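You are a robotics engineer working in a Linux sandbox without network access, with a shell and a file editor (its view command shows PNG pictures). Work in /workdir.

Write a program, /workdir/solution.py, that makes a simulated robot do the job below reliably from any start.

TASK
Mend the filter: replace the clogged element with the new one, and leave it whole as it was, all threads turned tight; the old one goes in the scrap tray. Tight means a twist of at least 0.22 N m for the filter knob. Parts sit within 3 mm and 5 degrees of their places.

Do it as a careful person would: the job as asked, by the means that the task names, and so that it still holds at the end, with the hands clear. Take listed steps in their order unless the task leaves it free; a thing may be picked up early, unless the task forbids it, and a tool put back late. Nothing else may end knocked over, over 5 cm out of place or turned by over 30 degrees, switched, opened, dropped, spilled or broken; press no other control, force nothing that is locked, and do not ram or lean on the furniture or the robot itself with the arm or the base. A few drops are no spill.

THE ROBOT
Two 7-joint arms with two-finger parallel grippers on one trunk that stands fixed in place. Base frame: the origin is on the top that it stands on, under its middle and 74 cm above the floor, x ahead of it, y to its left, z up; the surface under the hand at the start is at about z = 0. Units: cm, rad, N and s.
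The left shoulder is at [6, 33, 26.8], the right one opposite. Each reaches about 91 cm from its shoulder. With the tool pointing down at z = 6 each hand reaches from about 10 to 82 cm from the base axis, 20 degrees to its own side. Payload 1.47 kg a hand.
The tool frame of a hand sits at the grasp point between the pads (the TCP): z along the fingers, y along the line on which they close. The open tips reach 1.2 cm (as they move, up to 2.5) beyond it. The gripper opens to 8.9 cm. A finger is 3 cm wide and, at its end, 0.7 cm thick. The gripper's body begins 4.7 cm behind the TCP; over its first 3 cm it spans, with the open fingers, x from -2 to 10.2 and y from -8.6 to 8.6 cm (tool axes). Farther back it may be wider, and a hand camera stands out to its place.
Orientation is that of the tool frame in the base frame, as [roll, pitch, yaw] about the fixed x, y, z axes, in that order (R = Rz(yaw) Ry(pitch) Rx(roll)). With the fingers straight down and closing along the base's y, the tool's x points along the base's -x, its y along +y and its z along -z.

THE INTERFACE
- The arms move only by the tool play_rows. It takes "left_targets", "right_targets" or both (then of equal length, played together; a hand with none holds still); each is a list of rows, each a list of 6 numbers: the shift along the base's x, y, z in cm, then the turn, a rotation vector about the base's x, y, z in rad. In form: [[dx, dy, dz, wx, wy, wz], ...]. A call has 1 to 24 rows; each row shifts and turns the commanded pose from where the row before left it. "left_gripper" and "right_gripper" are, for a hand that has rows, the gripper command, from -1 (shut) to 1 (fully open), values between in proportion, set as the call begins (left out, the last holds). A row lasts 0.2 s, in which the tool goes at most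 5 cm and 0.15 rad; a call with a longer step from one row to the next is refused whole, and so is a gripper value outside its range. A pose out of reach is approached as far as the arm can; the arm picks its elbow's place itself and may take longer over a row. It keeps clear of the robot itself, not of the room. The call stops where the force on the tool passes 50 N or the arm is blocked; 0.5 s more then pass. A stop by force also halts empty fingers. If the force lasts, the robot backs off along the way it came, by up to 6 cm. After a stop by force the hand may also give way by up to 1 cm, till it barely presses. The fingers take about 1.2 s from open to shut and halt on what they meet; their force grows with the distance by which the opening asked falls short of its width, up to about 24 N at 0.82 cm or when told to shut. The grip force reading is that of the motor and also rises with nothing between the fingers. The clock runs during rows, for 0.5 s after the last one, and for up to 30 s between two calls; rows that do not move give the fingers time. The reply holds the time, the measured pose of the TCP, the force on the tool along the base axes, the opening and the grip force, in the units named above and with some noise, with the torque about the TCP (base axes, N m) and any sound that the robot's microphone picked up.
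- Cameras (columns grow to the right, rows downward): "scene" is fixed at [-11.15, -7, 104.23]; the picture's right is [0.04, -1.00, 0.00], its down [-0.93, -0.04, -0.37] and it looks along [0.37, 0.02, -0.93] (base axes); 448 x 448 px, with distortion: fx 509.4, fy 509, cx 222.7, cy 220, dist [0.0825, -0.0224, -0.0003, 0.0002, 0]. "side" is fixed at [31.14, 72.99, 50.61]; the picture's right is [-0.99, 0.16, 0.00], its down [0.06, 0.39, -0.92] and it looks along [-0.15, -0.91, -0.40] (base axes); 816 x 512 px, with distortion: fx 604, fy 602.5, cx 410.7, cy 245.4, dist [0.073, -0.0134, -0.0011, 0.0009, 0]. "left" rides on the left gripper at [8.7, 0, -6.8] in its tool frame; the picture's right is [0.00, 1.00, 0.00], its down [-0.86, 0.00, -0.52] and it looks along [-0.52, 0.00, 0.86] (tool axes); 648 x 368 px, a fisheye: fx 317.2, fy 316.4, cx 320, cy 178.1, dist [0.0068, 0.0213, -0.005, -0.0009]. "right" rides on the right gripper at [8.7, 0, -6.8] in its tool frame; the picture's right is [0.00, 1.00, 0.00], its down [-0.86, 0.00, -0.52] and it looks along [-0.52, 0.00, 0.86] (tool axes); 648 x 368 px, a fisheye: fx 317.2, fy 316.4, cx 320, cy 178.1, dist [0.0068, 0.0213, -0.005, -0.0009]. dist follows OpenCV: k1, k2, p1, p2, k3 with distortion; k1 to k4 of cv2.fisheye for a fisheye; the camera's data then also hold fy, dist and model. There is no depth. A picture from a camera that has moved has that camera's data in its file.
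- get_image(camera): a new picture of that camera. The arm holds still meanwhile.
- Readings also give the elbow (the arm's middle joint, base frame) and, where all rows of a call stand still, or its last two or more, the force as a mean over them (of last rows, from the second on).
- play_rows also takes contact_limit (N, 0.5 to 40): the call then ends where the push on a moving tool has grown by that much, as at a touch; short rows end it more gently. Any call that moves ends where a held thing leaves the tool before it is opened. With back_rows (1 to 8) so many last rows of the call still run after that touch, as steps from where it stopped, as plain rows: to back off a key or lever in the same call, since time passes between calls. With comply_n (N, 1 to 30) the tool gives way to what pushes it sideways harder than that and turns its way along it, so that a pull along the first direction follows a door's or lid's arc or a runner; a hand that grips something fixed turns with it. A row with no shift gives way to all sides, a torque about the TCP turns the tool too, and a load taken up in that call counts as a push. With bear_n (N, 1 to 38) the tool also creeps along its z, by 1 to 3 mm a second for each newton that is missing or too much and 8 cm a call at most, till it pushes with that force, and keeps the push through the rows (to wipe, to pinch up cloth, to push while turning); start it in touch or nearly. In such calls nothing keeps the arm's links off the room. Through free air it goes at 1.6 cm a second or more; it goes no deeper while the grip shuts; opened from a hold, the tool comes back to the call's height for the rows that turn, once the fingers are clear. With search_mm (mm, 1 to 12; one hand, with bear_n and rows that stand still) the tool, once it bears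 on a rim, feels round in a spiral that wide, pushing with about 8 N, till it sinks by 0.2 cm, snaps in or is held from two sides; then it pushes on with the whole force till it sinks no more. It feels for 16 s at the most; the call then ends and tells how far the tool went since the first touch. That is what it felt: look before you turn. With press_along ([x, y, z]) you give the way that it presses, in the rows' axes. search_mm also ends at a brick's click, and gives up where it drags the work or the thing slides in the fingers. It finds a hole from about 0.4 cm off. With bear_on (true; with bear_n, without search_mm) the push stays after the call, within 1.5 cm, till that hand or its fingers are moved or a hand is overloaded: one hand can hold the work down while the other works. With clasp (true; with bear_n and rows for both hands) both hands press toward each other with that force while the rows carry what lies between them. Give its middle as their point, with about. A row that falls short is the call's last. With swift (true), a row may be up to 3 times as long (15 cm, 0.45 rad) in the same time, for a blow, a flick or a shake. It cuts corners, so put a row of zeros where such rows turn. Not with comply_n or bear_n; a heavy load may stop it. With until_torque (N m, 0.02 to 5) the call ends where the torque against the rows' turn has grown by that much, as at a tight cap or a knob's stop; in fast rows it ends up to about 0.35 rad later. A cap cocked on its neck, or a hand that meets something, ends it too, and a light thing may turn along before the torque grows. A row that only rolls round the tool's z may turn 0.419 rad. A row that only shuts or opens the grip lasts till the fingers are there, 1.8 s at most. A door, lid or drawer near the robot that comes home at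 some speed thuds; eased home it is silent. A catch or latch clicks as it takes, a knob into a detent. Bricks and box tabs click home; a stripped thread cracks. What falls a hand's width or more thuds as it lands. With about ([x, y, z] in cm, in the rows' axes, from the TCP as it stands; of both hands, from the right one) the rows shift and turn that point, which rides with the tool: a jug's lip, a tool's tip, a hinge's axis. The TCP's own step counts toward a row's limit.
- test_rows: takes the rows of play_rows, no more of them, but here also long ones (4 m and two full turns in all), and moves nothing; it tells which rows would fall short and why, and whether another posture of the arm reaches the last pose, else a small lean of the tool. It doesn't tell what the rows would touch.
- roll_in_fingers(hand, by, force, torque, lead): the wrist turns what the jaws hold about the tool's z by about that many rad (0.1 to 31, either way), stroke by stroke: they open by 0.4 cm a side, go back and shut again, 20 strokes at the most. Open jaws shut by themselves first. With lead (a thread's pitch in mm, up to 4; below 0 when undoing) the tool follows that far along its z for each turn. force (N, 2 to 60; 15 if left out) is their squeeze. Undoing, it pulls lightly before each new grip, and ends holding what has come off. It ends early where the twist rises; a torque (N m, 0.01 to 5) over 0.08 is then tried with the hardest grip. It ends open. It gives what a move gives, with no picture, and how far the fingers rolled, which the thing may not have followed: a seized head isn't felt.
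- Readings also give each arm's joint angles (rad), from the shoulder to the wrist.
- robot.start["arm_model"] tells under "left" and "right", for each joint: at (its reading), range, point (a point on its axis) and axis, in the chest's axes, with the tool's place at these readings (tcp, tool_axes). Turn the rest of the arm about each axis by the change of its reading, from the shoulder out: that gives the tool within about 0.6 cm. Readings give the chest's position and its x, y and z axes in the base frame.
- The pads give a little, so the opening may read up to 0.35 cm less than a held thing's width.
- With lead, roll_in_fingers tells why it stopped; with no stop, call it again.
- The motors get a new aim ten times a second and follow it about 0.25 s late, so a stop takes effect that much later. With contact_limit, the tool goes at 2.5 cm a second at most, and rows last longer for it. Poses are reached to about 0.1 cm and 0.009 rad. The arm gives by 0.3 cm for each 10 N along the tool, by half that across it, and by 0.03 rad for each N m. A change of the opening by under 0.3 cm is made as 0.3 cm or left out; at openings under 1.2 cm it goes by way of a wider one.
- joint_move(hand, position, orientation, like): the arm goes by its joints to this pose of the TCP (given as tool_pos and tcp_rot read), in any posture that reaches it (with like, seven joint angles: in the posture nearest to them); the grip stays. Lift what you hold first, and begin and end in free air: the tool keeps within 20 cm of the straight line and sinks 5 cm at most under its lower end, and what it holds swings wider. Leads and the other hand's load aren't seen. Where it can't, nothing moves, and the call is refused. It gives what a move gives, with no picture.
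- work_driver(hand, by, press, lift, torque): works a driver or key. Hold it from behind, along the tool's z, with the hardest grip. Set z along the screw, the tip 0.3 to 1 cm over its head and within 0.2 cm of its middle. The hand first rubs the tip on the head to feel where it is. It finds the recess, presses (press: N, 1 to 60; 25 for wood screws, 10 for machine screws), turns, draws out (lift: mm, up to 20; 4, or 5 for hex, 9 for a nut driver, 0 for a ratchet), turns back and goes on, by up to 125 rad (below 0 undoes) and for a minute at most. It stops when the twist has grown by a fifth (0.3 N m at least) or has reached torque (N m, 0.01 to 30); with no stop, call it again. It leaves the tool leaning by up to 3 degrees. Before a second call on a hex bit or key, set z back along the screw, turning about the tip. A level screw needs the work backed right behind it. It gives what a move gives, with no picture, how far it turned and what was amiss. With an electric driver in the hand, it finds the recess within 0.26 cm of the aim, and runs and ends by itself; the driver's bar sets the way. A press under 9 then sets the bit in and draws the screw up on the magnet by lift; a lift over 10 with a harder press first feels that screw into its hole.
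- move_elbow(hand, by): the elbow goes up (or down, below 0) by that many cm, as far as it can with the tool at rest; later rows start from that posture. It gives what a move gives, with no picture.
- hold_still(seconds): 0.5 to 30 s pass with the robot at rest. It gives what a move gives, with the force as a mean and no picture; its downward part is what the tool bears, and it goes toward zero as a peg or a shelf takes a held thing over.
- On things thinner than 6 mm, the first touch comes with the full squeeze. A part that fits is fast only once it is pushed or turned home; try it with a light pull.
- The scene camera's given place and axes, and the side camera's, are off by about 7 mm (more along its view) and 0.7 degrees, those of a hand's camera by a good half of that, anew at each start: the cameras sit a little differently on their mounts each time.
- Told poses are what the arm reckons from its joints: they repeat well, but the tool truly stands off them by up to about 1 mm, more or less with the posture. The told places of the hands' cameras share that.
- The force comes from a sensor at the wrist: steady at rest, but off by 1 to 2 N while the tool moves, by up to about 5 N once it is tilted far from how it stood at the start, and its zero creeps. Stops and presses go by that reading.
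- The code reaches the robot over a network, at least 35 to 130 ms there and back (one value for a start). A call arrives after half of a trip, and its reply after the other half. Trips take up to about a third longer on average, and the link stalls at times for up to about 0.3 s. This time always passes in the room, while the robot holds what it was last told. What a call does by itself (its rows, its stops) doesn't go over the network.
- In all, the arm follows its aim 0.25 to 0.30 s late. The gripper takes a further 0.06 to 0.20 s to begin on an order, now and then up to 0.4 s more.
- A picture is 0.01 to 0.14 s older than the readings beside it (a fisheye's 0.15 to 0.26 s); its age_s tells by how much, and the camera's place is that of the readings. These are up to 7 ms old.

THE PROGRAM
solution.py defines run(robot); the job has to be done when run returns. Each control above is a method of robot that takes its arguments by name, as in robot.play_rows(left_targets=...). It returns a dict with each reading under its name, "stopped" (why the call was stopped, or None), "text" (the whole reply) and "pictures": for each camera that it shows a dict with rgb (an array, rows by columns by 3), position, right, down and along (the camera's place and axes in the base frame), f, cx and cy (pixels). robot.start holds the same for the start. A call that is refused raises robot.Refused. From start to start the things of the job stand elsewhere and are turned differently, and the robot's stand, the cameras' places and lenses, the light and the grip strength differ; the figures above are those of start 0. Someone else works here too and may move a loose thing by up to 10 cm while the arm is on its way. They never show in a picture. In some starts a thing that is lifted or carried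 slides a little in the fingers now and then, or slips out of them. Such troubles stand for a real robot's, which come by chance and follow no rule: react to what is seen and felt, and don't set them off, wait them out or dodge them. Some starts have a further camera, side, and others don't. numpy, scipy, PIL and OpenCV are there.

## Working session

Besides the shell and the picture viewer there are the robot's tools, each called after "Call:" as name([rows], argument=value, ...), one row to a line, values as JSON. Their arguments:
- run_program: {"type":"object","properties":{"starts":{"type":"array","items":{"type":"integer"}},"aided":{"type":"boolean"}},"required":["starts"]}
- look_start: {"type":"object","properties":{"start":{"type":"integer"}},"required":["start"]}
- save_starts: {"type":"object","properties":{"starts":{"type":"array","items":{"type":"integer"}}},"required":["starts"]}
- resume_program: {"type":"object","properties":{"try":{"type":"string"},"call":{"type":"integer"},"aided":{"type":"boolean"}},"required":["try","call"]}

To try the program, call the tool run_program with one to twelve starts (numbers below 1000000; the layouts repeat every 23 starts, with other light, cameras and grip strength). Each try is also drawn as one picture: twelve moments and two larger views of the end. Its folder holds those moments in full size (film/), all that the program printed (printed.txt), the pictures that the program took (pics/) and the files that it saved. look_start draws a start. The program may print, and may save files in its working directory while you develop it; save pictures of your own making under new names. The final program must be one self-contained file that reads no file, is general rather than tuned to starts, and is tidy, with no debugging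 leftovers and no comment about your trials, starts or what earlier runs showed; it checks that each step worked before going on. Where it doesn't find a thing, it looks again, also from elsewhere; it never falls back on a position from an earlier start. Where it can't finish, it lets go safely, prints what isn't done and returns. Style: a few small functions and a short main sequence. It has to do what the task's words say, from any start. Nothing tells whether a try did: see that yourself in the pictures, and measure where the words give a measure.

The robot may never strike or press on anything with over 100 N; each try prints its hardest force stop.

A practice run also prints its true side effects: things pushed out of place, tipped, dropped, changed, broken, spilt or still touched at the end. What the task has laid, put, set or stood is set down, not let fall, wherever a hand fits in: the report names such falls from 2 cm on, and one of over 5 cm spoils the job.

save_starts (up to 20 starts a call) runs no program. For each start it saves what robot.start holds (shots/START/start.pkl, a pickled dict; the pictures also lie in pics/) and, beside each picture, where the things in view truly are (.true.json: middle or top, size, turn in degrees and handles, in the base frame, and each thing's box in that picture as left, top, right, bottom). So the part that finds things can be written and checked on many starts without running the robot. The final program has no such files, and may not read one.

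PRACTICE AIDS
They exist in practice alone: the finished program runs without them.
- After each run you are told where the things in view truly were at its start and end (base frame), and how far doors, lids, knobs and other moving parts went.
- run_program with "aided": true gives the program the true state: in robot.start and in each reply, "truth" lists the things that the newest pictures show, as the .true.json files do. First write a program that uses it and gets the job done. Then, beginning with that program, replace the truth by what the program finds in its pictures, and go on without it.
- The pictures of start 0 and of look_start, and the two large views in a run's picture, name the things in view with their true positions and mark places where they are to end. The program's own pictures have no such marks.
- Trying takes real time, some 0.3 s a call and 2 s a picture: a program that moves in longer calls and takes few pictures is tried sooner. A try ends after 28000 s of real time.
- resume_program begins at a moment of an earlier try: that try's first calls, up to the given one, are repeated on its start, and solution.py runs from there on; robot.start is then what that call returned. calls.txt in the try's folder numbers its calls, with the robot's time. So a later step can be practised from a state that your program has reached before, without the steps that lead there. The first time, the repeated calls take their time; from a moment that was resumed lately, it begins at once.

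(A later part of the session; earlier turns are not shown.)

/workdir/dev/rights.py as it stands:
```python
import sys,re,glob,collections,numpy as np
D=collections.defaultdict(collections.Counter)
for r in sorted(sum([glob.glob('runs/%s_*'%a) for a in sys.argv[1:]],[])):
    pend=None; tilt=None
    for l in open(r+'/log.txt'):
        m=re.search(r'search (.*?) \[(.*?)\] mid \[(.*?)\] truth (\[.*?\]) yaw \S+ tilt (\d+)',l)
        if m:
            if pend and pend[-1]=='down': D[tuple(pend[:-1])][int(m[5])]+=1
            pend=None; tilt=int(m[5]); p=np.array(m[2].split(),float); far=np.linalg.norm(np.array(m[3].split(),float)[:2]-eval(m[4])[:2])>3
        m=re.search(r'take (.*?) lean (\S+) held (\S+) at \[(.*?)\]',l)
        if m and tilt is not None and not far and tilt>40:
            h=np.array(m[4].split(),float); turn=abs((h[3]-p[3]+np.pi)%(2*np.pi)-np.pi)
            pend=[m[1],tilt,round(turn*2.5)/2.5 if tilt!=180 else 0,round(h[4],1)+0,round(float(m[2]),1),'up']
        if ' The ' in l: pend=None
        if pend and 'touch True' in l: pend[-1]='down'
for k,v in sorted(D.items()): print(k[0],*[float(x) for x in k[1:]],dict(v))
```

Call:
run_program(starts=[51,53,55,57,59,61,63,66,69,70,72,74], aided=true)

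```text
start 51: the program ran to its end; ended at 3340 s after 2216 calls; force stops 0; side effects: lf clogged was dropped, not set down; lf hood was dropped, not set down; lf plate was dropped, not set down; picture: runs/040_start51/film.png
truly, at the start (base frame, cm): new element middle [35.3, 24.1, 2.8], turned 45.0 degrees; hold-down plate middle [27.3, 5.0, 9.7], turned -90.0 degrees; filter hood middle [27.3, 5.0, 7.9], turned -90.0 degrees; filter knob middle [27.3, 5.0, 14.0], turned -90.0 degrees; clogged element middle [27.3, 5.0, 6.2], turned -90.0 degrees; tray top [30.8, -28.0, 0.4], turned -90.0 degrees; leaflet middle [57.1, -2.2, 13.3], turned -87.0 degrees; scrap tray middle [30.8, -28.0, 1.8], turned -90.0 degrees
truly, at the end (base frame, cm): new element middle [27.3, 5.0, 6.2], turned 75.0 degrees; hold-down plate middle [27.2, 5.0, 9.7], turned 57.0 degrees; filter hood middle [15.3, 46.2, 4.7], turned -150.0 degrees; filter knob middle [27.3, 45.6, 0.9], turned 139.0 degrees; clogged element middle [31.2, -26.5, 3.1], turned 0.0 degrees; tray top [35.0, -29.6, 0.4], turned -90.0 degrees; tool box lid middle [60.2, 52.0, 16.7], turned to -0.0 degrees (shut 0.0, open 105.0); scrap tray middle [35.0, -29.6, 1.8], turned -90.0 degrees; tool box middle [60.3, 52.0, 6.2], turned -87.0 degrees
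truly, parts that move: tool box lid turns from 0 (shut) to 105 (open) degrees: -0 at the start, -0 to -0 on the way, -0 at the end

start 53: the program ran to its end; ended at 3044 s after 1888 calls; force stops 2, the hardest at 51 N; side effects: lf hood was dropped, not set down; lf plate was dropped, not set down; picture: runs/040_start53/film.png
truly, at the start (base frame, cm): new element middle [28.4, 35.0, 2.8], turned -42.0 degrees; hold-down plate middle [22.3, 0.0, 9.7], turned -90.0 degrees; filter hood middle [22.3, 0.0, 7.9], turned -90.0 degrees; filter knob middle [22.3, 0.0, 14.0], turned -90.0 degrees; clogged element middle [22.3, 0.0, 6.2], turned -90.0 degrees; tray top [25.8, -33.0, 0.4], turned -90.0 degrees; leaflet middle [51.3, -3.0, 13.3], turned -83.0 degrees; scrap tray middle [25.8, -33.0, 1.8], turned -90.0 degrees; tool box lid middle [55.2, 47.0, 16.7], turned to -0.0 degrees (shut 0.0, open 105.0)
truly, at the end (base frame, cm): new element middle [22.3, 0.0, 6.2], turned -162.0 degrees; hold-down plate middle [38.2, 33.6, 0.8], turned 54.0 degrees; filter hood middle [22.3, 0.0, 7.9], turned -80.0 degrees; filter knob middle [22.3, 0.0, 13.9], turned -92.0 degrees; clogged element middle [28.2, -31.7, 3.2], turned -163.0 degrees; tray top [25.8, -33.0, 0.4], turned -90.0 degrees; tool box lid middle [56.2, 47.4, 16.7], turned to -0.0 degrees (shut 0.0, open 105.0); scrap tray middle [25.8, -33.0, 1.8], turned -90.0 degrees; tool box middle [56.3, 47.4, 6.2], turned -86.0 degrees
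truly, parts that move: tool box lid turns from 0 (shut) to 105 (open) degrees: -0 at the start, -0 to -0 on the way, -0 at the end

start 55: the program ran to its end; ended at 2076 s after 1224 calls; force stops 0; side effects: lf hood was dropped, not set down; lf clogged was dropped, not set down; picture: runs/040_start55/film.png
truly, at the start (base frame, cm): new element middle [41.7, 30.3, 2.8], turned -121.0 degrees; hold-down plate middle [32.3, 0.0, 9.7], turned -90.0 degrees; filter hood middle [32.3, 0.0, 7.9], turned -90.0 degrees; filter knob middle [32.3, 0.0, 14.0], turned -90.0 degrees; clogged element middle [32.3, 0.0, 6.2], turned -90.0 degrees; tray top [35.8, -33.0, 0.4], turned -90.0 degrees; leaflet middle [58.9, -2.1, 13.3], turned -93.0 degrees; scrap tray middle [35.8, -33.0, 1.8], turned -90.0 degrees
truly, at the end (base frame, cm): new element middle [32.3, -0.1, 6.2], turned -79.0 degrees; hold-down plate middle [32.4, 0.0, 9.7], turned -145.0 degrees; filter hood middle [32.4, 0.0, 7.9], turned -72.0 degrees; filter knob middle [32.3, 0.0, 13.9], turned -88.0 degrees; clogged element middle [39.0, -33.8, 3.2], turned -169.0 degrees; tray top [36.4, -32.9, 0.4], turned -90.0 degrees; scrap tray middle [36.4, -32.9, 1.8], turned -90.0 degrees; tool box lid middle [65.2, 47.0, 16.7], turned to -0.0 degrees (shut 0.0, open 105.0)
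truly, parts that move: tool box lid turns from 0 (shut) to 105 (open) degrees: -0 at the start, -0 to -0 on the way, -0 at the end

start 57: the program ran to its end; ended at 2237 s after 1312 calls; force stops 0; side effects: lf clogged was dropped, not set down; lf plate was dropped, not set down; lf hood was dropped, not set down; picture: runs/040_start57/film.png
truly, at the start (base frame, cm): new element middle [28.6, 23.4, 2.8], turned 95.0 degrees; hold-down plate middle [27.3, 5.0, 9.7], turned -90.0 degrees; filter hood middle [27.3, 5.0, 7.9], turned -90.0 degrees; filter knob middle [27.3, 5.0, 14.0], turned -90.0 degrees; clogged element middle [27.3, 5.0, 6.2], turned -90.0 degrees; tray top [30.8, -28.0, 0.4], turned -90.0 degrees; leaflet middle [53.1, 5.7, 13.3], turned -99.0 degrees; scrap tray middle [30.8, -28.0, 1.8], turned -90.0 degrees
truly, at the end (base frame, cm): new element middle [27.3, 4.9, 6.2], turned -175.0 degrees; hold-down plate middle [27.2, 4.9, 9.7], turned -124.0 degrees; filter hood middle [27.3, 5.0, 7.9], turned -6.0 degrees; filter knob middle [27.3, 5.0, 13.9], turned 79.0 degrees; clogged element middle [32.8, -24.8, 3.2], turned -128.0 degrees; tray top [30.8, -28.0, 0.4], turned -90.0 degrees; tool box lid middle [60.2, 52.0, 16.7], turned to -0.0 degrees (shut 0.0, open 105.0); scrap tray middle [30.8, -28.0, 1.8], turned -90.0 degrees; tool box middle [60.3, 52.0, 6.2], turned -87.0 degrees
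truly, parts that move: tool box lid turns from 0 (shut) to 105 (open) degrees: -0 at the start, -0 to -0 on the way, -0 at the end

start 59: the program ran to its end; ended at 2054 s after 1246 calls; force stops 0; side effects: lf clogged was dropped, not set down; lf plate was dropped, not set down; lf hood was dropped, not set down; picture: runs/040_start59/film.png
truly, at the start (base frame, cm): new element middle [15.3, 18.6, 2.8], turned 5.0 degrees; hold-down plate middle [22.3, 5.0, 9.7], turned -90.0 degrees; filter hood middle [22.3, 5.0, 7.9], turned -90.0 degrees; filter knob middle [22.3, 5.0, 14.0], turned -90.0 degrees; clogged element middle [22.3, 5.0, 6.2], turned -90.0 degrees; tray top [25.8, -28.0, 0.4], turned -90.0 degrees; leaflet middle [46.2, 5.2, 13.3], turned -108.0 degrees; scrap tray middle [25.8, -28.0, 1.8], turned -90.0 degrees; tool box lid middle [55.2, 52.0, 16.7], turned to -0.0 degrees (shut 0.0, open 105.0)
truly, at the end (base frame, cm): new element middle [22.3, 5.0, 6.2], turned -177.0 degrees; hold-down plate middle [22.3, 5.0, 9.7], turned 79.0 degrees; filter hood middle [12.8, 43.4, 4.2], turned -153.0 degrees; filter knob middle [22.3, 5.0, 14.0], turned -56.0 degrees; clogged element middle [27.8, -24.5, 3.2], turned -175.0 degrees; tray top [25.8, -28.0, 0.4], turned -90.0 degrees; tool box lid middle [55.2, 52.0, 16.7], turned to -0.0 degrees (shut 0.0, open 105.0); scrap tray middle [25.8, -28.0, 1.8], turned -90.0 degrees; tool box middle [55.3, 52.0, 6.2], turned -87.0 degrees
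truly, parts that move: tool box lid turns from 0 (shut) to 105 (open) degrees: -0 at the start, -0 to -0 on the way, -0 at the end

start 61: the program ran to its end; ended at 1988 s after 1223 calls; force stops 1, the hardest at 50 N; side effects: lf hood was dropped, not set down; lf plate was dropped, not set down; picture: runs/040_start61/film.png
truly, at the start (base frame, cm): new element middle [43.4, 23.4, 2.8], turned 27.0 degrees; hold-down plate middle [27.3, 5.0, 9.7], turned -90.0 degrees; filter hood middle [27.3, 5.0, 7.9], turned -90.0 degrees; filter knob middle [27.3, 5.0, 14.0], turned -90.0 degrees; clogged element middle [27.3, 5.0, 6.2], turned -90.0 degrees; tray top [30.8, -28.0, 0.4], turned -90.0 degrees; leaflet middle [59.5, 2.2, 13.3], turned -91.0 degrees; scrap tray middle [30.8, -28.0, 1.8], turned -90.0 degrees
truly, at the end (base frame, cm): new element middle [27.3, 4.9, 6.2], turned -81.0 degrees; hold-down plate middle [27.4, 5.0, 9.7], turned -180.0 degrees; filter hood middle [27.3, 5.0, 7.9], turned -129.0 degrees; filter knob middle [27.3, 5.0, 13.9], turned 89.0 degrees; clogged element middle [33.3, -26.5, 3.2], turned -180.0 degrees; tray top [30.8, -28.0, 0.4], turned -90.0 degrees; tool box lid middle [60.2, 52.0, 16.7], turned to -0.0 degrees (shut 0.0, open 105.0); scrap tray middle [30.8, -28.0, 1.8], turned -90.0 degrees; tool box middle [60.3, 52.0, 6.2], turned -87.0 degrees
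truly, parts that move: tool box lid turns from 0 (shut) to 105 (open) degrees: -0 at the start, -0 to -0 on the way, -0 at the end

start 63: the program ran to its end; ended at 2071 s after 1266 calls; force stops 0; side effects: lf clogged was dropped, not set down; lf plate was dropped, not set down; lf hood was dropped, not set down; picture: runs/040_start63/film.png
truly, at the start (base frame, cm): new element middle [34.9, 30.9, 2.8], turned -132.0 degrees; hold-down plate middle [32.3, 10.0, 9.7], turned -90.0 degrees; filter hood middle [32.3, 10.0, 7.9], turned -90.0 degrees; filter knob middle [32.3, 10.0, 14.0], turned -90.0 degrees; clogged element middle [32.3, 10.0, 6.2], turned -90.0 degrees; tray top [35.8, -23.0, 0.4], turned -90.0 degrees; leaflet middle [58.0, 1.6, 13.3], turned -84.0 degrees; tool box lid middle [65.2, 57.0, 16.7], turned to -0.0 degrees (shut 0.0, open 105.0)
truly, at the end (base frame, cm): new element middle [32.3, 10.0, 6.2], turned -143.0 degrees; hold-down plate middle [32.2, 10.1, 9.7], turned -69.0 degrees; filter hood middle [32.3, 10.1, 7.9], turned -126.0 degrees; filter knob middle [32.3, 10.0, 13.9], turned -91.0 degrees; clogged element middle [37.5, -18.4, 3.2], turned -135.0 degrees; tray top [35.8, -23.0, 0.4], turned -90.0 degrees; scrap tray middle [35.8, -23.0, 1.8], turned -90.0 degrees; tool box lid middle [65.2, 57.0, 16.7], turned to -0.0 degrees (shut 0.0, open 105.0)
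truly, parts that move: tool box lid turns from 0 (shut) to 105 (open) degrees: -0 at the start, -0 to -0 on the way, -0 at the end

start 66: the program ran to its end; ended at 3231 s after 1876 calls; force stops 0; side effects: lf clogged was dropped, not set down; lf plate was dropped, not set down; lf hood was dropped, not set down; picture: runs/040_start66/film.png
truly, at the start (base frame, cm): new element middle [27.5, 28.2, 2.8], turned -5.0 degrees; hold-down plate middle [27.3, 0.0, 9.7], turned -90.0 degrees; filter hood middle [27.3, 0.0, 7.9], turned -90.0 degrees; filter knob middle [27.3, 0.0, 14.0], turned -90.0 degrees; clogged element middle [27.3, 0.0, 6.2], turned -90.0 degrees; tray top [30.8, -33.0, 0.4], turned -90.0 degrees; leaflet middle [52.8, -5.5, 13.3], turned -97.0 degrees; scrap tray middle [30.8, -33.0, 1.8], turned -90.0 degrees
truly, at the end (base frame, cm): new element middle [27.3, 0.0, 6.2], turned 32.0 degrees; hold-down plate middle [27.4, 0.1, 9.7], turned -90.0 degrees; filter hood middle [27.4, -0.1, 7.9], turned -66.0 degrees; filter knob middle [27.3, 0.0, 13.9], turned -92.0 degrees; clogged element middle [30.5, -33.0, 3.2], turned -86.0 degrees; tray top [30.8, -33.0, 0.4], turned -90.0 degrees; scrap tray middle [30.8, -33.0, 1.8], turned -90.0 degrees; tool box lid middle [60.2, 47.0, 16.7], turned to -0.0 degrees (shut 0.0, open 105.0); tool box middle [60.3, 47.0, 6.2], turned -87.0 degrees
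truly, parts that move: tool box lid turns from 0 (shut) to 105 (open) degrees: -0 at the start, -0 to -0 on the way, -0 at the end

start 69: the program ran to its end; ended at 2518 s after 1508 calls; force stops 0; side effects: lf clogged was dropped, not set down; lf hood was dropped, not set down; lf plate was dropped, not set down; picture: runs/040_start69/film.png
truly, at the start (base frame, cm): new element middle [18.7, 21.7, 2.8], turned -18.0 degrees; hold-down plate middle [22.3, 0.0, 9.7], turned -90.0 degrees; filter hood middle [22.3, 0.0, 7.9], turned -90.0 degrees; filter knob middle [22.3, 0.0, 14.0], turned -90.0 degrees; clogged element middle [22.3, 0.0, 6.2], turned -90.0 degrees; tray top [25.8, -33.0, 0.4], turned -90.0 degrees; leaflet middle [50.8, -4.7, 13.3], turned -87.0 degrees; tool box lid middle [55.2, 47.0, 16.7], turned to -0.0 degrees (shut 0.0, open 105.0); scrap tray middle [25.8, -33.0, 1.8], turned -90.0 degrees
truly, at the end (base frame, cm): new element middle [22.3, 0.0, 6.2], turned -141.0 degrees; hold-down plate middle [22.2, 0.0, 9.7], turned 90.0 degrees; filter hood middle [22.2, 0.0, 7.9], turned -1.0 degrees; filter knob middle [22.3, 0.0, 13.9], turned 91.0 degrees; clogged element middle [25.7, -28.4, 3.2], turned -90.0 degrees; tray top [25.8, -33.0, 0.4], turned -90.0 degrees; tool box lid middle [55.3, 47.1, 16.7], turned to -0.0 degrees (shut 0.0, open 105.0); scrap tray middle [25.8, -33.0, 1.8], turned -90.0 degrees; tool box middle [55.4, 47.1, 6.2], turned -87.0 degrees
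truly, parts that move: tool box lid turns from 0 (shut) to 105 (open) degrees: -0 at the start, -0 to -0 on the way, -0 at the end

start 70: the program ran to its end; ended at 3144 s after 1826 calls; force stops 0; side effects: lf hood on the floor; lf hood was dropped, not set down; lf clogged was dropped, not set down; lf plate was dropped, not set down; picture: runs/040_start70/film.png
truly, at the start (base frame, cm): new element middle [31.1, 32.9, 2.8], turned -50.0 degrees; hold-down plate middle [32.3, 5.0, 9.7], turned -90.0 degrees; filter hood middle [32.3, 5.0, 7.9], turned -90.0 degrees; filter knob middle [32.3, 5.0, 14.0], turned -90.0 degrees; clogged element middle [32.3, 5.0, 6.2], turned -90.0 degrees; tray top [35.8, -28.0, 0.4], turned -90.0 degrees; leaflet middle [55.3, 3.8, 13.3], turned -94.0 degrees; scrap tray middle [35.8, -28.0, 1.8], turned -90.0 degrees
truly, at the end (base frame, cm): new element middle [32.3, 4.9, 6.2], turned -120.0 degrees; hold-down plate middle [32.3, 5.1, 9.7], turned 88.0 degrees; filter hood middle [-11.9, 37.0, -69.8], turned 174.0 degrees; filter knob middle [32.3, 5.0, 14.0], turned 125.0 degrees; clogged element middle [39.2, -25.4, 3.2], turned -90.0 degrees; tray top [35.8, -28.0, 0.4], turned -90.0 degrees; scrap tray middle [35.8, -28.0, 1.8], turned -90.0 degrees; tool box lid middle [65.2, 52.0, 16.7], turned to -0.0 degrees (shut 0.0, open 105.0)
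truly, parts that move: tool box lid turns from 0 (shut) to 105 (open) degrees: -0 at the start, -0 to -0 on the way, -0 at the end

start 72: the program ran to its end; ended at 2654 s after 1531 calls; force stops 0; side effects: lf plate was dropped, not set down; lf hood was dropped, not set down; picture: runs/040_start72/film.png
truly, at the start (base frame, cm): new element middle [24.4, 31.2, 2.8], turned -164.0 degrees; hold-down plate middle [22.3, 5.0, 9.7], turned -90.0 degrees; filter hood middle [22.3, 5.0, 7.9], turned -90.0 degrees; filter knob middle [22.3, 5.0, 14.0], turned -90.0 degrees; clogged element middle [22.3, 5.0, 6.2], turned -90.0 degrees; tray top [25.8, -28.0, 0.4], turned -90.0 degrees; leaflet middle [50.8, 8.1, 13.3], turned -94.0 degrees
truly, at the end (base frame, cm): new element middle [22.3, 5.1, 6.2], turned -39.0 degrees; hold-down plate middle [22.3, 5.1, 9.7], turned -158.0 degrees; filter hood middle [22.2, 4.9, 7.9], turned -44.0 degrees; filter knob middle [22.3, 5.0, 13.9], turned -108.0 degrees; clogged element middle [28.7, -24.0, 3.2], turned -141.0 degrees; tray top [25.8, -28.0, 0.4], turned -90.0 degrees; tool box lid middle [55.2, 52.0, 16.7], turned to -0.0 degrees (shut 0.0, open 105.0); scrap tray middle [25.8, -28.0, 1.8], turned -90.0 degrees; tool box middle [55.3, 52.0, 6.2], turned -87.0 degrees
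truly, parts that move: tool box lid turns from 0 (shut) to 105 (open) degrees: -0 at the start, -0 to -0 on the way, -0 at the end

start 74: the program ran to its end; ended at 3668 s after 2250 calls; force stops 0; side effects: none; picture: runs/040_start74/film.png
truly, at the start (base frame, cm): new element middle [35.3, 24.1, 2.8], turned 45.0 degrees; hold-down plate middle [27.3, 5.0, 9.7], turned -90.0 degrees; filter hood middle [27.3, 5.0, 7.9], turned -90.0 degrees; filter knob middle [27.3, 5.0, 14.0], turned -90.0 degrees; clogged element middle [27.3, 5.0, 6.2], turned -90.0 degrees; tray top [30.8, -28.0, 0.4], turned -90.0 degrees; leaflet middle [57.1, -2.2, 13.3], turned -87.0 degrees; scrap tray middle [30.8, -28.0, 1.8], turned -90.0 degrees
truly, at the end (base frame, cm): new element middle [27.2, 5.0, 6.2], turned -45.0 degrees; hold-down plate middle [27.4, 4.9, 9.7], turned -56.0 degrees; filter hood middle [27.4, 5.0, 7.9], turned -40.0 degrees; filter knob middle [27.3, 5.0, 13.9], turned 78.0 degrees; clogged element middle [32.9, -23.6, 3.2], turned -58.0 degrees; tray top [30.8, -28.0, 0.4], turned -90.0 degrees; tool box lid middle [60.2, 52.0, 16.7], turned to -0.0 degrees (shut 0.0, open 105.0); scrap tray middle [30.8, -28.0, 1.8], turned -90.0 degrees; tool box middle [60.3, 52.0, 6.2], turned -87.0 degrees
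truly, parts that move: tool box lid turns from 0 (shut) to 105 (open) degrees: -0 at the start, -0 to -0 on the way, -0 at the end
```

```bash
cd /workdir; python dev/drops.py 040 short | cut -c1-330; grep -h -c DROP runs/040_*/log.txt | tr '\n' ' '; grep -i "force on the tool\|passed 50\|stop.* by force\|hardest" runs/040_*/log.txt | cut -c1-220 | head
```

```text
040_start51 [27.3  5. ] []
   209 knob (2,17,0.9)t102 102 turn
   267 knob: (4,8,1.5)t129 102 W (4,9,1.5)t180 far C 90' C far C far R far W (6,9,1.5)t180 far LOST
   653 hood (-8,21,4.2)t90 92 turn (4,50,4.5)t0 0 OK
   899 plate (21,28,0.8)t180 180 turn W W W (4,20,0.8)t180 180 turn (-3,45,0.8)t180 180 W (-1,50,0.8)t180 180 turn W W (3,27,0.8)t0 0 OK
   1448 old (0,-30,3.1)t90 92 turn
   1562 new (8,14,2.8)t90 89 turn (4,32,3.8)t148 0 OK
   1950 hood (-12,41,4.7)t148 148 C 150 R 146 R 148 R 150 R far C 151 LOST
   2378 knob: (6,8,1.5)t180 far turn it is held fast far C far R far turn it is held fast far C far R 90' C far C far W 180 turn (9,48,1.5)t180 far C 180 turn (9,47,2.2)t90 far C 90' turn (9,46,1.5)t0 0 OK
   3180 knob (10,-2,0.9)t102 102 W 102 turn LOST
12 14 14 15 15 15 14 14 15 15 14 15 runs/040_start51/log.txt:1308    >> ['the left wrist leant on something, up to 57 N', 'hardest press of base, trunk or arm so far: 55 N', 'stops so far: 1', 'stopped in row 9 (left hand): the arm was blocked (hand on som
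runs/040_start53/log.txt:746    >> ['stops so far: 1, the hardest at 51 N', 'stopped in row 1 (left hand): the force on the tool passed its limit at 51 N (the readings are from after the ']
runs/040_start53/log.txt:812    >> ['stops so far: 2, the hardest at 51 N', 'stopped in row 1 (left hand): the force on the tool passed its limit at 51 N (the readings are from after the ']
runs/040_start61/log.txt:1377    >> ['stops so far: 1, the hardest at 50 N', 'stopped in row 4 (left hand): the force on the tool passed its limit at 50 N (the readings are from after the ']
runs/040_start72/log.txt:1616    >> ['the left wrist leant on something, up to 57 N', 'hardest press of base, trunk or arm so far: 56 N', 'stops so far: 1', 'stopped in row 8 (left hand): the arm was blocked (hand on somTraceback (most recent call last):
  File "/workdir/dev/drops.py", line 19, in <module>
    elif ' The ' in l and 'purpose' not in l: k=l.split(': ',1)[1].rstrip('.'); cur.append(short.get(k,k[:40]))
                                                ~~~~~~~~~~~~~~~^^^
IndexError: list index out of range
```

```bash
cd /workdir; sed -i "s/elif ' The ' in l and 'purpose' not in l:/elif ' The ' in l and 'purpose' not in l and 'bears a twist' not in l:/" dev/drops.py; python dev/drops.py 040 short | cut -c1-300 | tail -n +11
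```

```text
040_start53 [22.3  0. ] []
   260 knob (5,16,0.9)t102 102 turn (1,49,0.9)t102 102 turn (10,52,1.5)t0 0 OK
   496 hood (1,1,9.4)t30 29 turn (6,22,4.5)t0 0 OK
   693 plate (4,8,1.7)t21 20 turn (3,8,1.7)t13 14 turn (4,8,1.6)t19 17 turn
   879 plate (4,10,1.2)t10 0 C 0 W (6,11,0.8)t0 0 OK
   1046 plate (-1,19,0.8)t0 0 the arm fell short 0 OK
   1216 old (6,-32,3.2)t0 0
   1545 plate (15,30,2.6)t77 far M far M far C far M far M far C far LOST
   1893 hood (17,26,4.1)t90 89 turn (4,25,4.1)t90 92 turn (8,33,4.5)t0 0 OK
   2203 knob (20,37,0.9)t102 far C 102 W 102 turn (4,51,0.9)t102 102 turn (6,46,1.5)t0 0 OK
   2515 knob (14,26,0.9)t102 102 turn (7,23,0.9)t102 102 turn 102 turn (8,27,0.9)t102 102 turn (8,26,1.5)t0 0 OK
040_start55 [32.3  0. ] []
   203 knob (-14,16,0.9)t102 102 turn (-2,46,1.5)t0 0 OK
   409 hood (6,23,4.7)t148 147 turn (2,43,4.2)t90 91 turn (-2,42,4.5)t0 0 OK
   692 plate (15,21,0.8)t0 0 turn (-2,26,0.8)t0 0 OK
   823 plate (-2,26,0.8)t0 0 C (2,33,0.8)t0 0 OK
   1001 old (12,-6,2.8)t90 90 turn
   1428 hood (15,27,4.2)t90 91 turn (4,24,4.5)t0 0 OK
   1725 knob (9,19,0.9)t102 102 turn (1,25,0.9)t102 102 turn (2,26,1.5)t0 0 OK
040_start57 [27.3  5. ] []
   692 old (5,-30,3.2)t0 0
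   765 new (10,9,2.8)t90 87 turn (9,17,2.7)t90 90 turn (3,28,2.8)t0 0 OK
   1077 plate (6,5,1.7)t23 22 W (9,6,0.8)t0 0 OK
   1212 plate (7,5,1.5)t16 17 W (10,4,0.8)t0 0 W (12,9,0.8)t0 0 turn (5,30,0.8)t0 0 OK
   1732 knob (18,13,1.6)t55 far turn it is held fast 102 C 46' turn (-1,45,0.9)t102 102 turn (5,47,1.5)t0 0 OK
040_start59 [22.3  5. ] []
   763 old (6,-30,3.2)t0 0
   840 new (-2,4,7.0)t0 0 C 0 C 1 turn (10,23,2.8)t0 0 OK
   1290 hood (-6,40,4.2)t90 90 R 93 C 89 R 90 C 91 R 91 C 91 LOST
040_start61 [27.3  5. ] []
   201 knob (9,7,0.9)t102 102 turn (2,36,0.9)t102 102 turn (3,40,1.5)t0 0 OK
   471 hood (7,16,4.2)t90 92 turn (3,23,4.5)t0 0 OK
   860 old (6,-32,3.2)t90 91
   1045 new (10,10,2.8)t90 91 turn the arm fell short (11,10,3.8)t151 0 OK
   1229 plate (-16,18,0.8)t180 180 turn W W W W (10,11,0.8)t0 0 OK
040_start63 [32.3 10. ] []
   331 hood: (-1,-1,9.4)t30 29 turn (6,40,4.5)t0 0 OK
   794 old (5,-28,3.2)t0 0
   1000 plate (7,7,1.5)t16 16 turn (-3,24,0.8)t0 0 OK
   1126 plate (21,25,0.8)t180 180 turn (-2,28,0.8)t0 0 OK
   1320 hood (19,32,4.5)t0 0 turn (4,26,4.5)t0 0 OK
   1429 hood (4,25,4.5)t0 0 C (-2,18,4.5)t0 0 OK
   1629 knob (10,12,0.9)t102 102 turn (-3,24,0.9)t102 102 turn
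   1751 knob: (2,22,0.9)t102 102 turn (1,42,1.5)t0 0 OK
040_start66 [27.3  0. ] []
   214 knob (6,12,1.5)t0 0 turn (-1,50,1.5)t0 0 OK
   412 hood (15,13,4.2)t90 91 C 93 C 91 C 89 W (13,13,4.1)t90 91 C 91 W (9,16,4.1)t90 90 LOST
   837 plate (5,9,1.2)t10 0 C 0 C far M 0 W (5,9,1.2)t10 0 C 0 W (7,13,0.8)t0 0 LOST
   1436 new (4,10,3.3)t95 83 W (5,10,3.2)t94 82 W (5,10,3.0)t89 93 turn (4,28,3.8)t146 0 OK
   1808 plate (14,39,0.8)t180 180 W (15,35,0.8)t180 180 W (13,33,0.8)t180 180 turn
   2018 plate (13,28,1.3)t10 0 W (13,28,0.8)t0 0 W (8,27,0.8)t0 0 OK
   2636 hood (-7,29,4.5)t180 180 turn (4,37,4.2)t90 90 turn (3,34,4.5)t0 0 OK
040_start69 [22.3  0. ] []
   201 knob (-9,16,0.9)t102 102 turn (6,46,1.5)t0 0 OK
   341 knob (7,42,0.9)t102 102 C (9,52,0.9)t102 102 turn (7,41,0.9)t102 102 turn (7,38,1.5)t0 0 OK
   691 hood (18,20,4.3)t92 92 W (20,28,4.5)t180 180 turn (10,39,4.2)t90 91 turn (10,43,4.5)t0 0 OK
   1186 old (3,-28,3.2)t90 90
   1350 new (6,10,3.2)t9 0 C 0 C 0 OK OK OK
   1789 hood (4,52,4.2)t90 91 turn (8,50,4.5)t0 0 OK
   1918 hood (-2,61,4.2)t90 91 turn (8,49,4.5)t0 0 OK
   2140 knob (14,16,0.9)t102 102 turn (6,46,1.5)t0 0 OK
040_start70 [32.3  5. ] []
   196 knob (10,17,0.9)t102 102 turn (-8,45,0.9)t102 102 C (-5,38,0.9)t102 102 turn
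   372 knob: (-2,42,0.9)t102 102 turn (2,47,1.5)t0 0 OK
   591 hood (11,20,4.5)t180 180 turn (4,40,4.2)t90 89 turn (8,50,4.5)t0 0 OK
   1082 old (4,-10,3.0)t4 0 C 0 OK
   1182 old (7,-30,3.2)t0 0
   1302 new (3,21,2.8)t90 95 turn (-2,28,2.8)t0 0 OK
   1476 plate (11,14,0.8)t0 0 turn (-2,23,0.8)t0 0 OK
   1616 plate (1,28,0.8)t180 180 turn W (9,41,0.8)t0 0 OK
   1829 hood (12,21,4.7)t148 148 turn (-2,20,4.2)t90 91 turn (3,27,4.5)t0 0 OK
   2034 hood (-44,32,-69.8)t90 far M far C far C far R far turn it is held fast far C far M far C far C far M far C far LOST
   2850 knob (7,16,0.9)t102 102 turn (-0,27,1.5)t0 0 OK
040_start72 [22.3  5. ] []
   367 hood (11,8,4.2)t90 91 C 91 C 91 turn (8,29,4.5)t0 0 OK
   934 old (6,-29,3.2)t0 0
   1068 new (16,11,2.8)t90 90 the arm fell short 90 turn (12,27,2.7)t90 90 turn (8,32,2.7)t90 90 turn (8,26,2.8)t179 0 C (16,30,2.8)t180 0 OK
   1501 plate (17,14,0.8)t180 180 turn W (11,19,0.8)t180 180 turn (8,28,0.8)t180 180 turn (8,25,0.8)t0 0 OK
   2138 knob (16,18,0.9)t102 102 turn (6,41,0.9)t102 102 turn (3,44,0.9)t102 102 turn (8,43,1.5)t0 0 OK
040_start74 [27.3  5. ] []
   209 knob (7,20,7.0)t0 far C 46' C far turn it is held fast far C 0 C far C far turn it is held fast far C far turn it is held fast far C 0 C far C far turn it is held fast 0 C far C far turn it is held fast far C far C far C LOST
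   1082 hood (16,22,4.7)t148 148 turn (5,47,4.2)t90 91 turn (5,46,4.5)t0 0 OK
   1346 plate (3,13,0.8)t180 180 turn (11,33,0.8)t180 180 turn
   1483 plate (20,42,0.8)t0 0 turn (15,43,0.8)t0 0 OK
   1933 old (6,-29,3.2)t0 0
   2054 new (9,11,2.8)t90 91 turn (7,26,2.8)t0 0 OK
   2173 new (5,10,3.4)t14 14 turn (5,21,2.8)t0 0 OK
   2555 hood (2,1,9.4)t30 29 turn (5,21,5.1)t9 0 C 0 C 0 C 0 C 0 OK
   2859 hood (-0,28,4.7)t148 148 turn (2,50,4.5)t180 180 turn
   2990 hood: (-3,27,4.7)t173 180 C 180 turn (4,30,4.2)t90 89 turn (9,36,4.5)t0 0 OK
```

```bash
cd /workdir; cat dev/lg.py; python dev/lg.py 040_start51 899 1360 | cut -c1-230; python dev/lg.py 040_start72 1500 1760 | cut -c1-230
```

```text
import sys,re
run,a,b=sys.argv[1],float(sys.argv[2]),float(sys.argv[3])
for l in open(f'runs/{run}/log.txt'):
    m=re.match(r'(\d+) ',l)
    if m and a<=int(m[1])<=b and 'heard' not in l: print(re.sub(r' +',' ',re.sub(r'cpu \S+|np.float64| of \d+ tests|approached as far as the arm can: ','',l.rstrip()))[:190])
899 DROP plate at [39.14 30.57 15. -1.34 0. ]
900 The plate: dropped on purpose.
902 >> ['left hand out of reach, row 1']
926 search plate [48.32 33.15 1.6 0. 3.14 0. ] mid [48.32 33.15 0.8 ] truth [48.3, 33.5, 0.8] yaw -74.0 tilt 180 
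926 choose [48.32 33.15 2.9 3.34 0.5 ] twist -2.95 8
943 confirm plate [48.22 33.47 1.6 0. 3.14 0. ] shift [-0.1 0.32 0. ] truth [48.3, 33.5, 0.8] yaw -74.0 tilt 180
953 confirm plate [47.97 33.39 1.6 0. 3.14 0. ] shift [-0.25 -0.08 0. ] truth [48.3, 33.5, 0.8] yaw -74.0 tilt 180
956 take plate lean -1.35 held 5.36 at [47.91 33.36 2.98 -2.94 0.5 ]
956 choose [30. 40. 2.9 4.71 -1.35] twist -1.85 1
964 carry z [21 21 18 15 12 9 8 8 8 9 9 6 5 7 10]
979 The plate: something is in the way.
981 >> ['left hand out of reach, row 1']
988 choose [30. 36. 2.9 4.71 -1.35] twist -1.70 2
994 carry z [10 7 5 5]
996 >> ['left hand out of reach, row 1']
1006 The plate: something is in the way.
1007 >> ['left hand out of reach, row 1']
1015 choose [30. 34. 2.9 4.71 -1.35] twist -1.61 4
1022 carry z [5 5 5]
1024 >> ['left hand out of reach, row 1']
1035 The plate: something is in the way.
1036 >> ['left hand out of reach, row 1']
1062 search plate [31.16 25.01 1.6 0. 3.14 0. ] mid [31.16 25.01 0.8 ] truth [31.2, 25.1, 0.8] yaw 68.0 tilt 180 
1062 choose [31.16 25.01 2.9 3.14 0. ] twist -2.83 8
1079 confirm plate [31.19 25.14 1.6 0. 3.14 0. ] shift [0.03 0.13 0. ] truth [31.2, 25.1, 0.8] yaw 68.0 tilt 180
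1087 confirm plate [31.11 25.13 1.6 0. 3.14 0. ] shift [-0.08 -0.01 0. ] truth [31.2, 25.1, 0.8] yaw 68.0 tilt 180
1090 take plate lean 0.00 held 4.97 at [31.14 25.1 2.94 3.14 -0. ]
1090 choose [24. 50. 2.9 5.5 0. ] twist -1.54 1
1095 carry z [14 14 14 14 13 13 12 9 8 7 10 13 13 14 14 13 13 13 13 10]
1109 touch True z 2.95 to 1.50
1114 >> ['left hand out of reach, row 1']
1137 search plate [24.12 50.04 1.6 0. 3.14 0. ] mid [24.12 50.04 0.8 ] truth [24.1, 50.1, 0.8] yaw -157.0 tilt 180 
1137 choose [24.12 50.04 2.9 2.55 0.5 ] twist 1.80 8
1147 confirm plate [24.07 50.23 1.6 0. 3.14 0. ] shift [-0.05 0.2 0. ] truth [24.1, 50.1, 0.8] yaw -157.0 tilt 180
1160 choose [24.07 50.23 3.9 0.79 0. ] twist 0.02 1
1176 touch False z 3.22 to 3.30
1182 The plate: something is in the way.
1183 >> ['left hand out of reach, row 1']
1208 search plate [26.29 55.45 1.6 0. 3.14 0. ] mid [26.29 55.45 0.8 ] truth [26.3, 55.4, 0.8] yaw -157.0 tilt 180 
1208 choose [26.29 55.45 2.9 2.36 0.5 ] twist 1.52 7
1219 confirm plate [26.32 55.38 1.6 0. 3.14 0. ] shift [ 0.03 -0.07 0. ] truth [26.3, 55.4, 0.8] yaw -157.0 tilt 180
1228 confirm plate [26.15 55.49 1.6 0. 3.14 0. ] shift [-0.16 0.1 0. ] truth [26.3, 55.4, 0.8] yaw -157.0 tilt 180
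1232 take plate lean -1.35 held 4.97 at [26.11 55.49 2.9 2.36 0.51]
1232 choose [38. 40. 2.9 4.71 -1.35] twist -1.79 1
1235 carry z [10 13 13 13 13 14 14 14 14 14 14 14 14 14 14 14 14 14 14 14 14 14 14 14 14 14 14 14 14 13 10 10 10]
1253 The plate: something is in the way.
1254 >> ['left hand out of reach, row 1']
1260 choose [38. 16. 2.9 4.71 -1.35] twist -1.08 2
1266 carry z [10 7 7 7 10 13 14 14 15 18 21 21 21 21]
1270 >> ['left hand out of reach, row 1']
1278 The plate: something is in the way.
1279 >> ['left hand out of reach, row 1']
1286 choose [30. 34. 2.9 1.57 -1.35] twist 1.53 2
1287 carry z [21 21 21 18 18 21 21 21 18 15 14 14 14 14 14 14 14 14 14 13 13 13 10 10 10 7]
1296 >> ['left hand out of reach, row 1']
1308 >> ['the left wrist leant on something, up to 57 N', 'hardest press of base, trunk or arm so far: 55 N', 'stops so far: 1', 'stopped in row 9 (left hand): the arm was blocked (hand on s
1308 touch True z 6.37 to 1.50
1309 >> ['the left wrist leant on something, up to 9 N']
1332 search plate [29.88 32.02 0. 0. 0. 0. ] mid [29.88 32.02 0.8 ] truth [30.0, 32.2, 0.8] yaw -160.0 tilt 0 
1332 choose [29.88 32.02 2.9 6.09 0. ] twist -0.16 8
1346 confirm plate [29.93 32.1 0. 0. 0. 0. ] shift [0.05 0.09 0. ] truth [30.0, 32.2, 0.8] yaw -160.0 tilt 0
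1354 confirm plate [29.94 32.28 0. 0. 0. 0. ] shift [0.01 0.18 0. ] truth [30.0, 32.2, 0.8] yaw -160.0 tilt 0
1358 take plate True held 2.12 at [30. 32.23 2.84 -0.2 -0. ]
1358 choose [44. 26. 2.9 0. 0. ] twist 0.18 1
1501 DROP plate at [23.75 6.76 18.22 -0.73 -0. ]
1502 The plate: dropped on purpose.
1504 >> ['left hand out of reach, row 1']
1525 search plate [39.04 19.38 1.6 0. 3.14 0. ] mid [39.04 19.38 0.8 ] truth [39.0, 19.2, 0.8] yaw -62.0 tilt 180 
1525 choose [39.04 19.38 2.9 2.95 0.5 ] twist -2.95 8
1543 confirm plate [39.08 19.23 1.6 0. 3.14 0. ] shift [ 0.04 -0.15 0. ] truth [39.0, 19.2, 0.8] yaw -62.0 tilt 180
1554 confirm plate [39.06 19.31 1.6 0. 3.14 0. ] shift [-0.02 0.09 0. ] truth [39.0, 19.2, 0.8] yaw -62.0 tilt 180
1557 take plate lean -1.35 held 5.35 at [39.1 19.27 2.95 2.94 0.5 ]
1557 choose [30. 34. 2.9 4.71 -1.35] twist -1.61 1
1566 carry z [21 21 21 21 21 21 21 21 21 21 21 21 21 18 15 12 9]
1582 The plate: something is in the way.
1584 >> ['left hand out of reach, row 1']
1592 choose [30. 30. 2.9 4.71 -1.35] twist -1.45 4
1600 carry z [5 5 5 5]
1602 >> ['left hand out of reach, row 1']
1616 >> ['the left wrist leant on something, up to 57 N', 'hardest press of base, trunk or arm so far: 56 N', 'stops so far: 1', 'stopped in row 8 (left hand): the arm was blocked (hand on s
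1616 touch True z 5.60 to 1.50
1643 search plate [32.95 24.05 1.6 0. 3.14 0. ] mid [32.95 24.05 0.8 ] truth [33.1, 24.0, 0.8] yaw 145.0 tilt 180 
1643 choose [32.95 24.05 2.9 1.77 0.5 ] twist 2.09 8
1657 confirm plate [32.96 23.73 1.6 0. 3.14 0. ] shift [ 0.01 -0.32 0. ] truth [33.1, 24.0, 0.8] yaw 145.0 tilt 180
1668 confirm plate [33.02 24.09 1.6 0. 3.14 0. ] shift [0.06 0.36 0. ] truth [33.1, 24.0, 0.8] yaw 145.0 tilt 180
1671 take plate lean -1.35 held 5.35 at [33.01 24.12 2.85 1.76 0.5 ]
1671 choose [30. 28. 2.9 1.57 -1.35] twist 1.78 1
1680 carry z [21 21 21 21 21 18 15 12 9]
1684 >> ['left hand out of reach, row 1']
1700 touch True z 3.58 to 1.50
1707 >> ['left hand out of reach, row 1']
1730 search plate [30.64 33.39 1.6 0. 3.14 0. ] mid [30.64 33.39 0.8 ] truth [30.7, 33.2, 0.8] yaw 93.0 tilt 180 
1730 choose [30.64 33.39 2.9 1.77 0.5 ] twist 1.75 8
1744 confirm plate [30.52 33.23 1.6 0. 3.14 0. ] shift [-0.12 -0.16 0. ] truth [30.7, 33.2, 0.8] yaw 93.0 tilt 180
1753 confirm plate [30.72 33.16 1.6 0. 3.14 0. ] shift [ 0.2 -0.07 0. ] truth [30.7, 33.2, 0.8] yaw 93.0 tilt 180
1756 take plate lean -1.35 held 5.31 at [30.77 33.09 2.91 1.77 0.5 ]
1756 choose [30. 30. 2.9 1.57 -1.35] twist 1.70 1
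```

```bash
cd /workdir; python dev/lg.py 040_start61 1229 1480 | cut -c1-230; python dev/lg.py 040_start53 693 880 | cut -c1-230;  python dev/lg.py 040_start70 1616 1760 | cut -c1-230
```

```text
1229 DROP plate at [28.34 7.56 18.17 -0.72 0. ]
1230 The plate: dropped on purpose.
1231 >> ['left hand out of reach, row 1']
1253 search plate [10.84 23.07 1.6 0. 3.14 0. ] mid [10.84 23.07 0.8 ] truth [10.9, 22.9, 0.8] yaw 10.0 tilt 180 
1253 choose [10.84 23.07 2.9 5.11 0.5 ] twist -0.06 8
1265 confirm plate [10.9 22.85 1.6 0. 3.14 0. ] shift [ 0.06 -0.22 0. ] truth [10.9, 22.9, 0.8] yaw 10.0 tilt 180
1275 confirm plate [10.91 22.83 1.6 0. 3.14 0. ] shift [ 0.01 -0.02 0. ] truth [10.9, 22.9, 0.8] yaw 10.0 tilt 180
1278 take plate lean -1.35 held 5.24 at [10.82 22.85 2.93 -1.18 0.5 ]
1278 choose [30. 30. 2.9 4.71 -1.35] twist -1.45 1
1286 carry z [21 21 21 21 21 21 21 21 21 21 21 21 21 21 21]
1292 >> ['left hand out of reach, row 1']
1298 The plate: something is in the way.
1300 >> ['left hand out of reach, row 1']
1307 choose [30. 32. 2.9 4.71 -1.35] twist -1.53 2
1316 >> ['left hand out of reach, row 1']
1325 The plate: something is in the way.
1326 >> ['left hand out of reach, row 1']
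1333 choose [36. 32. 2.9 4.71 -1.35] twist -1.54 2
1338 carry z [10 10 10 10]
1340 >> ['left hand out of reach, row 1']
1348 The plate: something is in the way.
1348 >> ['left hand out of reach, row 1']
1354 choose [28. 22. 2.9 1.57 -1.35] twist 2.03 2
1359 carry z [10 7 10 10 10 10 10 10 10 12 12 12 12 12 10 10 7 5 5 5 5 5 5 5 5]
1369 >> ['left hand out of reach, row 1']
1377 >> ['stops so far: 1, the hardest at 50 N', 'stopped in row 4 (left hand): the force on the tool passed its limit at 50 N (the readings are from after the ']
1377 The plate: something is in the way.
1378 >> ['left hand out of reach, row 1']
1384 choose [38. 16. 2.9 1.57 -1.35] twist 2.06 2
1391 carry z [ 5 7 8 9 12 12 9]
1394 >> ['left hand out of reach, row 1']
1410 touch True z 3.54 to 1.50
1434 search plate [37.88 16. 0. 0. 0. 0. ] mid [37.88 16. 0.8 ] truth [37.8, 15.9, 0.8] yaw -157.0 tilt 0 
1434 choose [37.88 16. 2.9 4.52 0. ] twist -1.28 8
1446 confirm plate [37.77 15.74 0. 0. 0. 0. ] shift [-0.11 -0.26 0. ] truth [37.8, 15.9, 0.8] yaw -157.0 tilt 0
1454 confirm plate [37.8 15.88 0. 0. 0. 0. ] shift [0.03 0.13 0. ] truth [37.8, 15.9, 0.8] yaw -157.0 tilt 0
1457 take plate True held 2.17 at [37.74 15.88 2.88 -1.77 0. ]
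1457 choose [27.27 5.06 11.8 3.93 0. ] twist -1.44 1
1460 DROP plate at [36.75 14.29 10.82 -1.84 0. ]
1462 The plate: dropped on purpose.
1464 >> ['left hand out of reach, row 1']
693 DROP plate at [23.08 1.29 18.15 -1.3 -0. ]
694 The plate: dropped on purpose.
695 >> ['left hand out of reach, row 1']
718 search plate [26.45 7.48 0.93 1.86 0.35 0. ] mid [26.43 7.53 1.41] truth [26.0, 7.5, 1.7] yaw -64.0 tilt 21 
718 choose [26.16 8.44 3.66 7.36 0. ] twist 1.96 8
735 confirm plate [25.87 7.28 0.93 1.8 0.35 0. ] shift [-0.57 -0.2 -0.07] truth [26.0, 7.5, 1.7] yaw -64.0 tilt 21
744 confirm plate [26.07 7.07 0.93 1.78 0.35 0. ] shift [ 0.19 -0.21 -0.02] truth [26.0, 7.5, 1.7] yaw -64.0 tilt 21
746 >> ['stops so far: 1, the hardest at 51 N', 'stopped in row 1 (left hand): the force on the tool passed its limit at 51 N (the readings are from after the ']
746 take plate lean -0.26 held 5.65 at [24.68 8.79 4.31 0.98 0.01]
746 choose [24. 50. 2.9 2.36 -0.26] twist 1.60 1
749 carry z [10 10 10 9 11 14 15 18 21 21 18 15 15 15 15 15 15 15 14 14 13 10 9 7 7 7 6]
760 touch True z 2.30 to 1.50
765 >> ['left hand out of reach, row 1']
788 search plate [25.73 8.08 0.63 1.58 0.24 0. ] mid [25.73 8.12 1.22] truth [25.6, 8.2, 1.7] yaw -56.0 tilt 13 
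788 choose [25.73 8.76 3.45 7.27 0. ] twist 1.88 8
800 confirm plate [25.5 7.98 0.63 1.65 0.24 0. ] shift [-0.23 -0.11 0.07] truth [25.6, 8.2, 1.7] yaw -56.0 tilt 13
809 confirm plate [25.54 7.62 0.63 1.68 0.24 0. ] shift [ 0.04 -0.36 0.03] truth [25.6, 8.2, 1.7] yaw -56.0 tilt 13
812 >> ['stops so far: 2, the hardest at 51 N', 'stopped in row 1 (left hand): the force on the tool passed its limit at 51 N (the readings are from after the ']
812 take plate lean -0.20 held 5.27 at [24.19 8.93 4.08 1.09 0.01]
812 choose [24. 50. 2.9 2.36 -0.2 ] twist 1.60 1
815 carry z [10 10 9 9 9 12 15 18 21 21 18 15 14 14 14 14 14 14 14 14 13 10 9 8 8 7 5]
826 touch True z 2.43 to 1.50
831 >> ['left hand out of reach, row 1']
855 search plate [26.18 8.16 0.81 1.46 0.3 0. ] mid [26.19 8.2 1.33] truth [25.8, 8.3, 1.6] yaw -51.0 tilt 19 
855 choose [26.28 9.02 3.57 7.15 0. ] twist 1.73 8
866 confirm plate [25.66 8.17 0.81 1.36 0.3 0. ] shift [-0.52 0.01 -0.1 ] truth [25.8, 8.3, 1.6] yaw -51.0 tilt 19
874 confirm plate [25.63 7.96 0.81 1.33 0.3 0. ] shift [-0.03 -0.2 -0.03] truth [25.8, 8.3, 1.6] yaw -51.0 tilt 19
878 take plate lean -0.25 held 3.93 at [26.41 8.09 4.04 0.74 -0.01]
878 choose [24. 50. 2.9 2.36 -0.25] twist 1.60 1
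879 >> ['stopped in row 1 (left hand): the held thing left the tool; the commanded pose is now the measured one']
879 The plate: it slipped out of the fingers.
880 >> ['left hand out of reach, row 1']
1616 DROP plate at [33.27 9.61 18.26 -1.98 -0. ]
1617 The plate: dropped on purpose.
1619 >> ['left hand out of reach, row 1']
1642 search plate [33.27 33.31 1.6 0. 3.14 0. ] mid [33.27 33.31 0.8 ] truth [33.3, 33.2, 0.8] yaw 16.0 tilt 180 
1642 choose [33.27 33.31 2.9 1.18 0.5 ] twist 1.17 8
1656 confirm plate [33.2 33.13 1.6 0. 3.14 0. ] shift [-0.07 -0.18 0. ] truth [33.3, 33.2, 0.8] yaw 16.0 tilt 180
1666 confirm plate [33.3 33.21 1.6 0. 3.14 0. ] shift [0.09 0.08 0. ] truth [33.3, 33.2, 0.8] yaw 16.0 tilt 180
1669 take plate lean -1.35 held 5.35 at [33.32 33.18 2.91 1.18 0.49]
1669 choose [32. 36. 2.9 4.71 -1.35] twist -1.69 1
1670 carry z [5 5 5 5 6 9 9 6 5 8 8 8 8 5 5 5 5 5 5 5 5 5 5 5]
1676 >> ["left hand out of reach, row 17 (row 17: the arm would meet the robot's body;"]
1677 >> ['left hand out of reach, row 1']
1690 The plate: something is in the way.
1692 >> ['left hand out of reach, row 1']
1700 choose [42. 46. 2.9 4.71 -1.35] twist -1.92 2
1707 carry z [ 5 5 7 10 10 10 10 10 7]
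1710 >> ['left hand out of reach, row 1']
1726 touch True z 3.58 to 1.50
1751 search plate [41.39 45.97 0. 0. 0. 0. ] mid [41.39 45.97 0.8 ] truth [41.5, 45.9, 0.8] yaw 155.0 tilt 0 
1751 choose [41.39 45.97 2.9 1.96 0. ] twist 1.61 8
```

```bash
cd /workdir; grep -n "choose" runs/040_start61/log.txt | awk '{print NR-1, $0}' | awk '$2 ~ /:1(278|307|333|354|384)$/' | cut -c1-100; grep -n "choose" runs/040_start72/log.txt | awk '{print NR-1, $0}' | awk '$2 ~ /:1(557|592|671)$/' | cut -c1-100;  grep -n "choose" runs/040_start51/log.txt | awk '{print NR-1, $0}' | awk '$2 ~ /:(956|1232|1260|1286)$/' | cut -c1-100; python dev/rights.py 040 | tail -30
```

```text
40 194:1278 choose [30.   30.    2.9   4.71 -1.35] twist -1.45 of 86 tests 1 
41 199:1307 choose [30.   32.    2.9   4.71 -1.35] twist -1.53 of 86 tests 2 
42 203:1333 choose [36.   32.    2.9   4.71 -1.35] twist -1.54 of 86 tests 2 
43 208:1354 choose [28.   22.    2.9   1.57 -1.35] twist 2.03 of 86 tests 2 
44 214:1384 choose [38.   16.    2.9   1.57 -1.35] twist 2.06 of 86 tests 2 
43 214:1557 choose [30.   34.    2.9   4.71 -1.35] twist -1.61 of 126 tests 1 
44 218:1592 choose [30.   30.    2.9   4.71 -1.35] twist -1.45 of 126 tests 4 
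46 228:1671 choose [30.   28.    2.9   1.57 -1.35] twist 1.78 of 126 tests 1 
24 118:956 choose [30.   40.    2.9   4.71 -1.35] twist -1.85 of 136 tests 1 
32 153:1232 choose [38.   40.    2.9   4.71 -1.35] twist -1.79 of 136 tests 1 
33 157:1260 choose [38.   16.    2.9   4.71 -1.35] twist -1.08 of 136 tests 2 
34 162:1286 choose [30.   34.    2.9   1.57 -1.35] twist 1.53 of 136 tests 2 
hood 90.0 3.2 0.0 0.0 {90: 1}
hood 148.0 0.0 0.0 -1.1 {90: 3}
hood 148.0 0.0 0.5 -1.1 {180: 1}
hood 173.0 1.6 0.5 -1.1 {90: 1}
hood 180.0 0.0 0.5 -1.1 {90: 3}
knob 55.0 0.8 0.5 -0.0 {102: 1}
knob 90.0 0.0 0.5 -1.1 {0: 1}
knob 102.0 0.0 0.0 0.0 {102: 3}
knob 102.0 0.0 0.5 -1.1 {0: 13}
knob 102.0 0.4 0.5 -1.1 {102: 3, 0: 4}
knob 102.0 1.2 0.5 0.5 {102: 1}
knob 102.0 2.0 0.5 0.5 {102: 1}
knob 102.0 2.4 0.5 0.5 {102: 1}
knob 102.0 2.8 -0.5 -0.5 {102: 1}
knob 102.0 2.8 0.5 0.5 {102: 1}
knob 102.0 3.2 -0.5 -0.5 {102: 2}
knob 102.0 3.2 0.5 0.5 {102: 1}
knob 180.0 0.0 0.0 -1.1 {180: 1}
knob 180.0 0.0 0.5 -1.1 {90: 1}
new element 89.0 3.2 -0.5 0.5 {146: 1}
new element 90.0 0.0 0.0 -1.1 {0: 2}
new element 90.0 0.0 0.5 -1.1 {0: 1}
new element 90.0 0.4 0.5 -1.1 {179: 1}
new element 90.0 1.6 0.5 0.5 {90: 2}
new element 90.0 3.2 -0.5 0.5 {148: 1}
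new element 90.0 3.2 0.0 0.0 {90: 1}
old element 90.0 0.4 0.5 -1.1 {0: 1}
old element 90.0 3.2 -0.5 0.5 {0: 1}
plate 180.0 0.0 0.0 0.0 {180: 2}
plate 180.0 0.0 0.5 -1.4 {0: 2, 180: 1}
```

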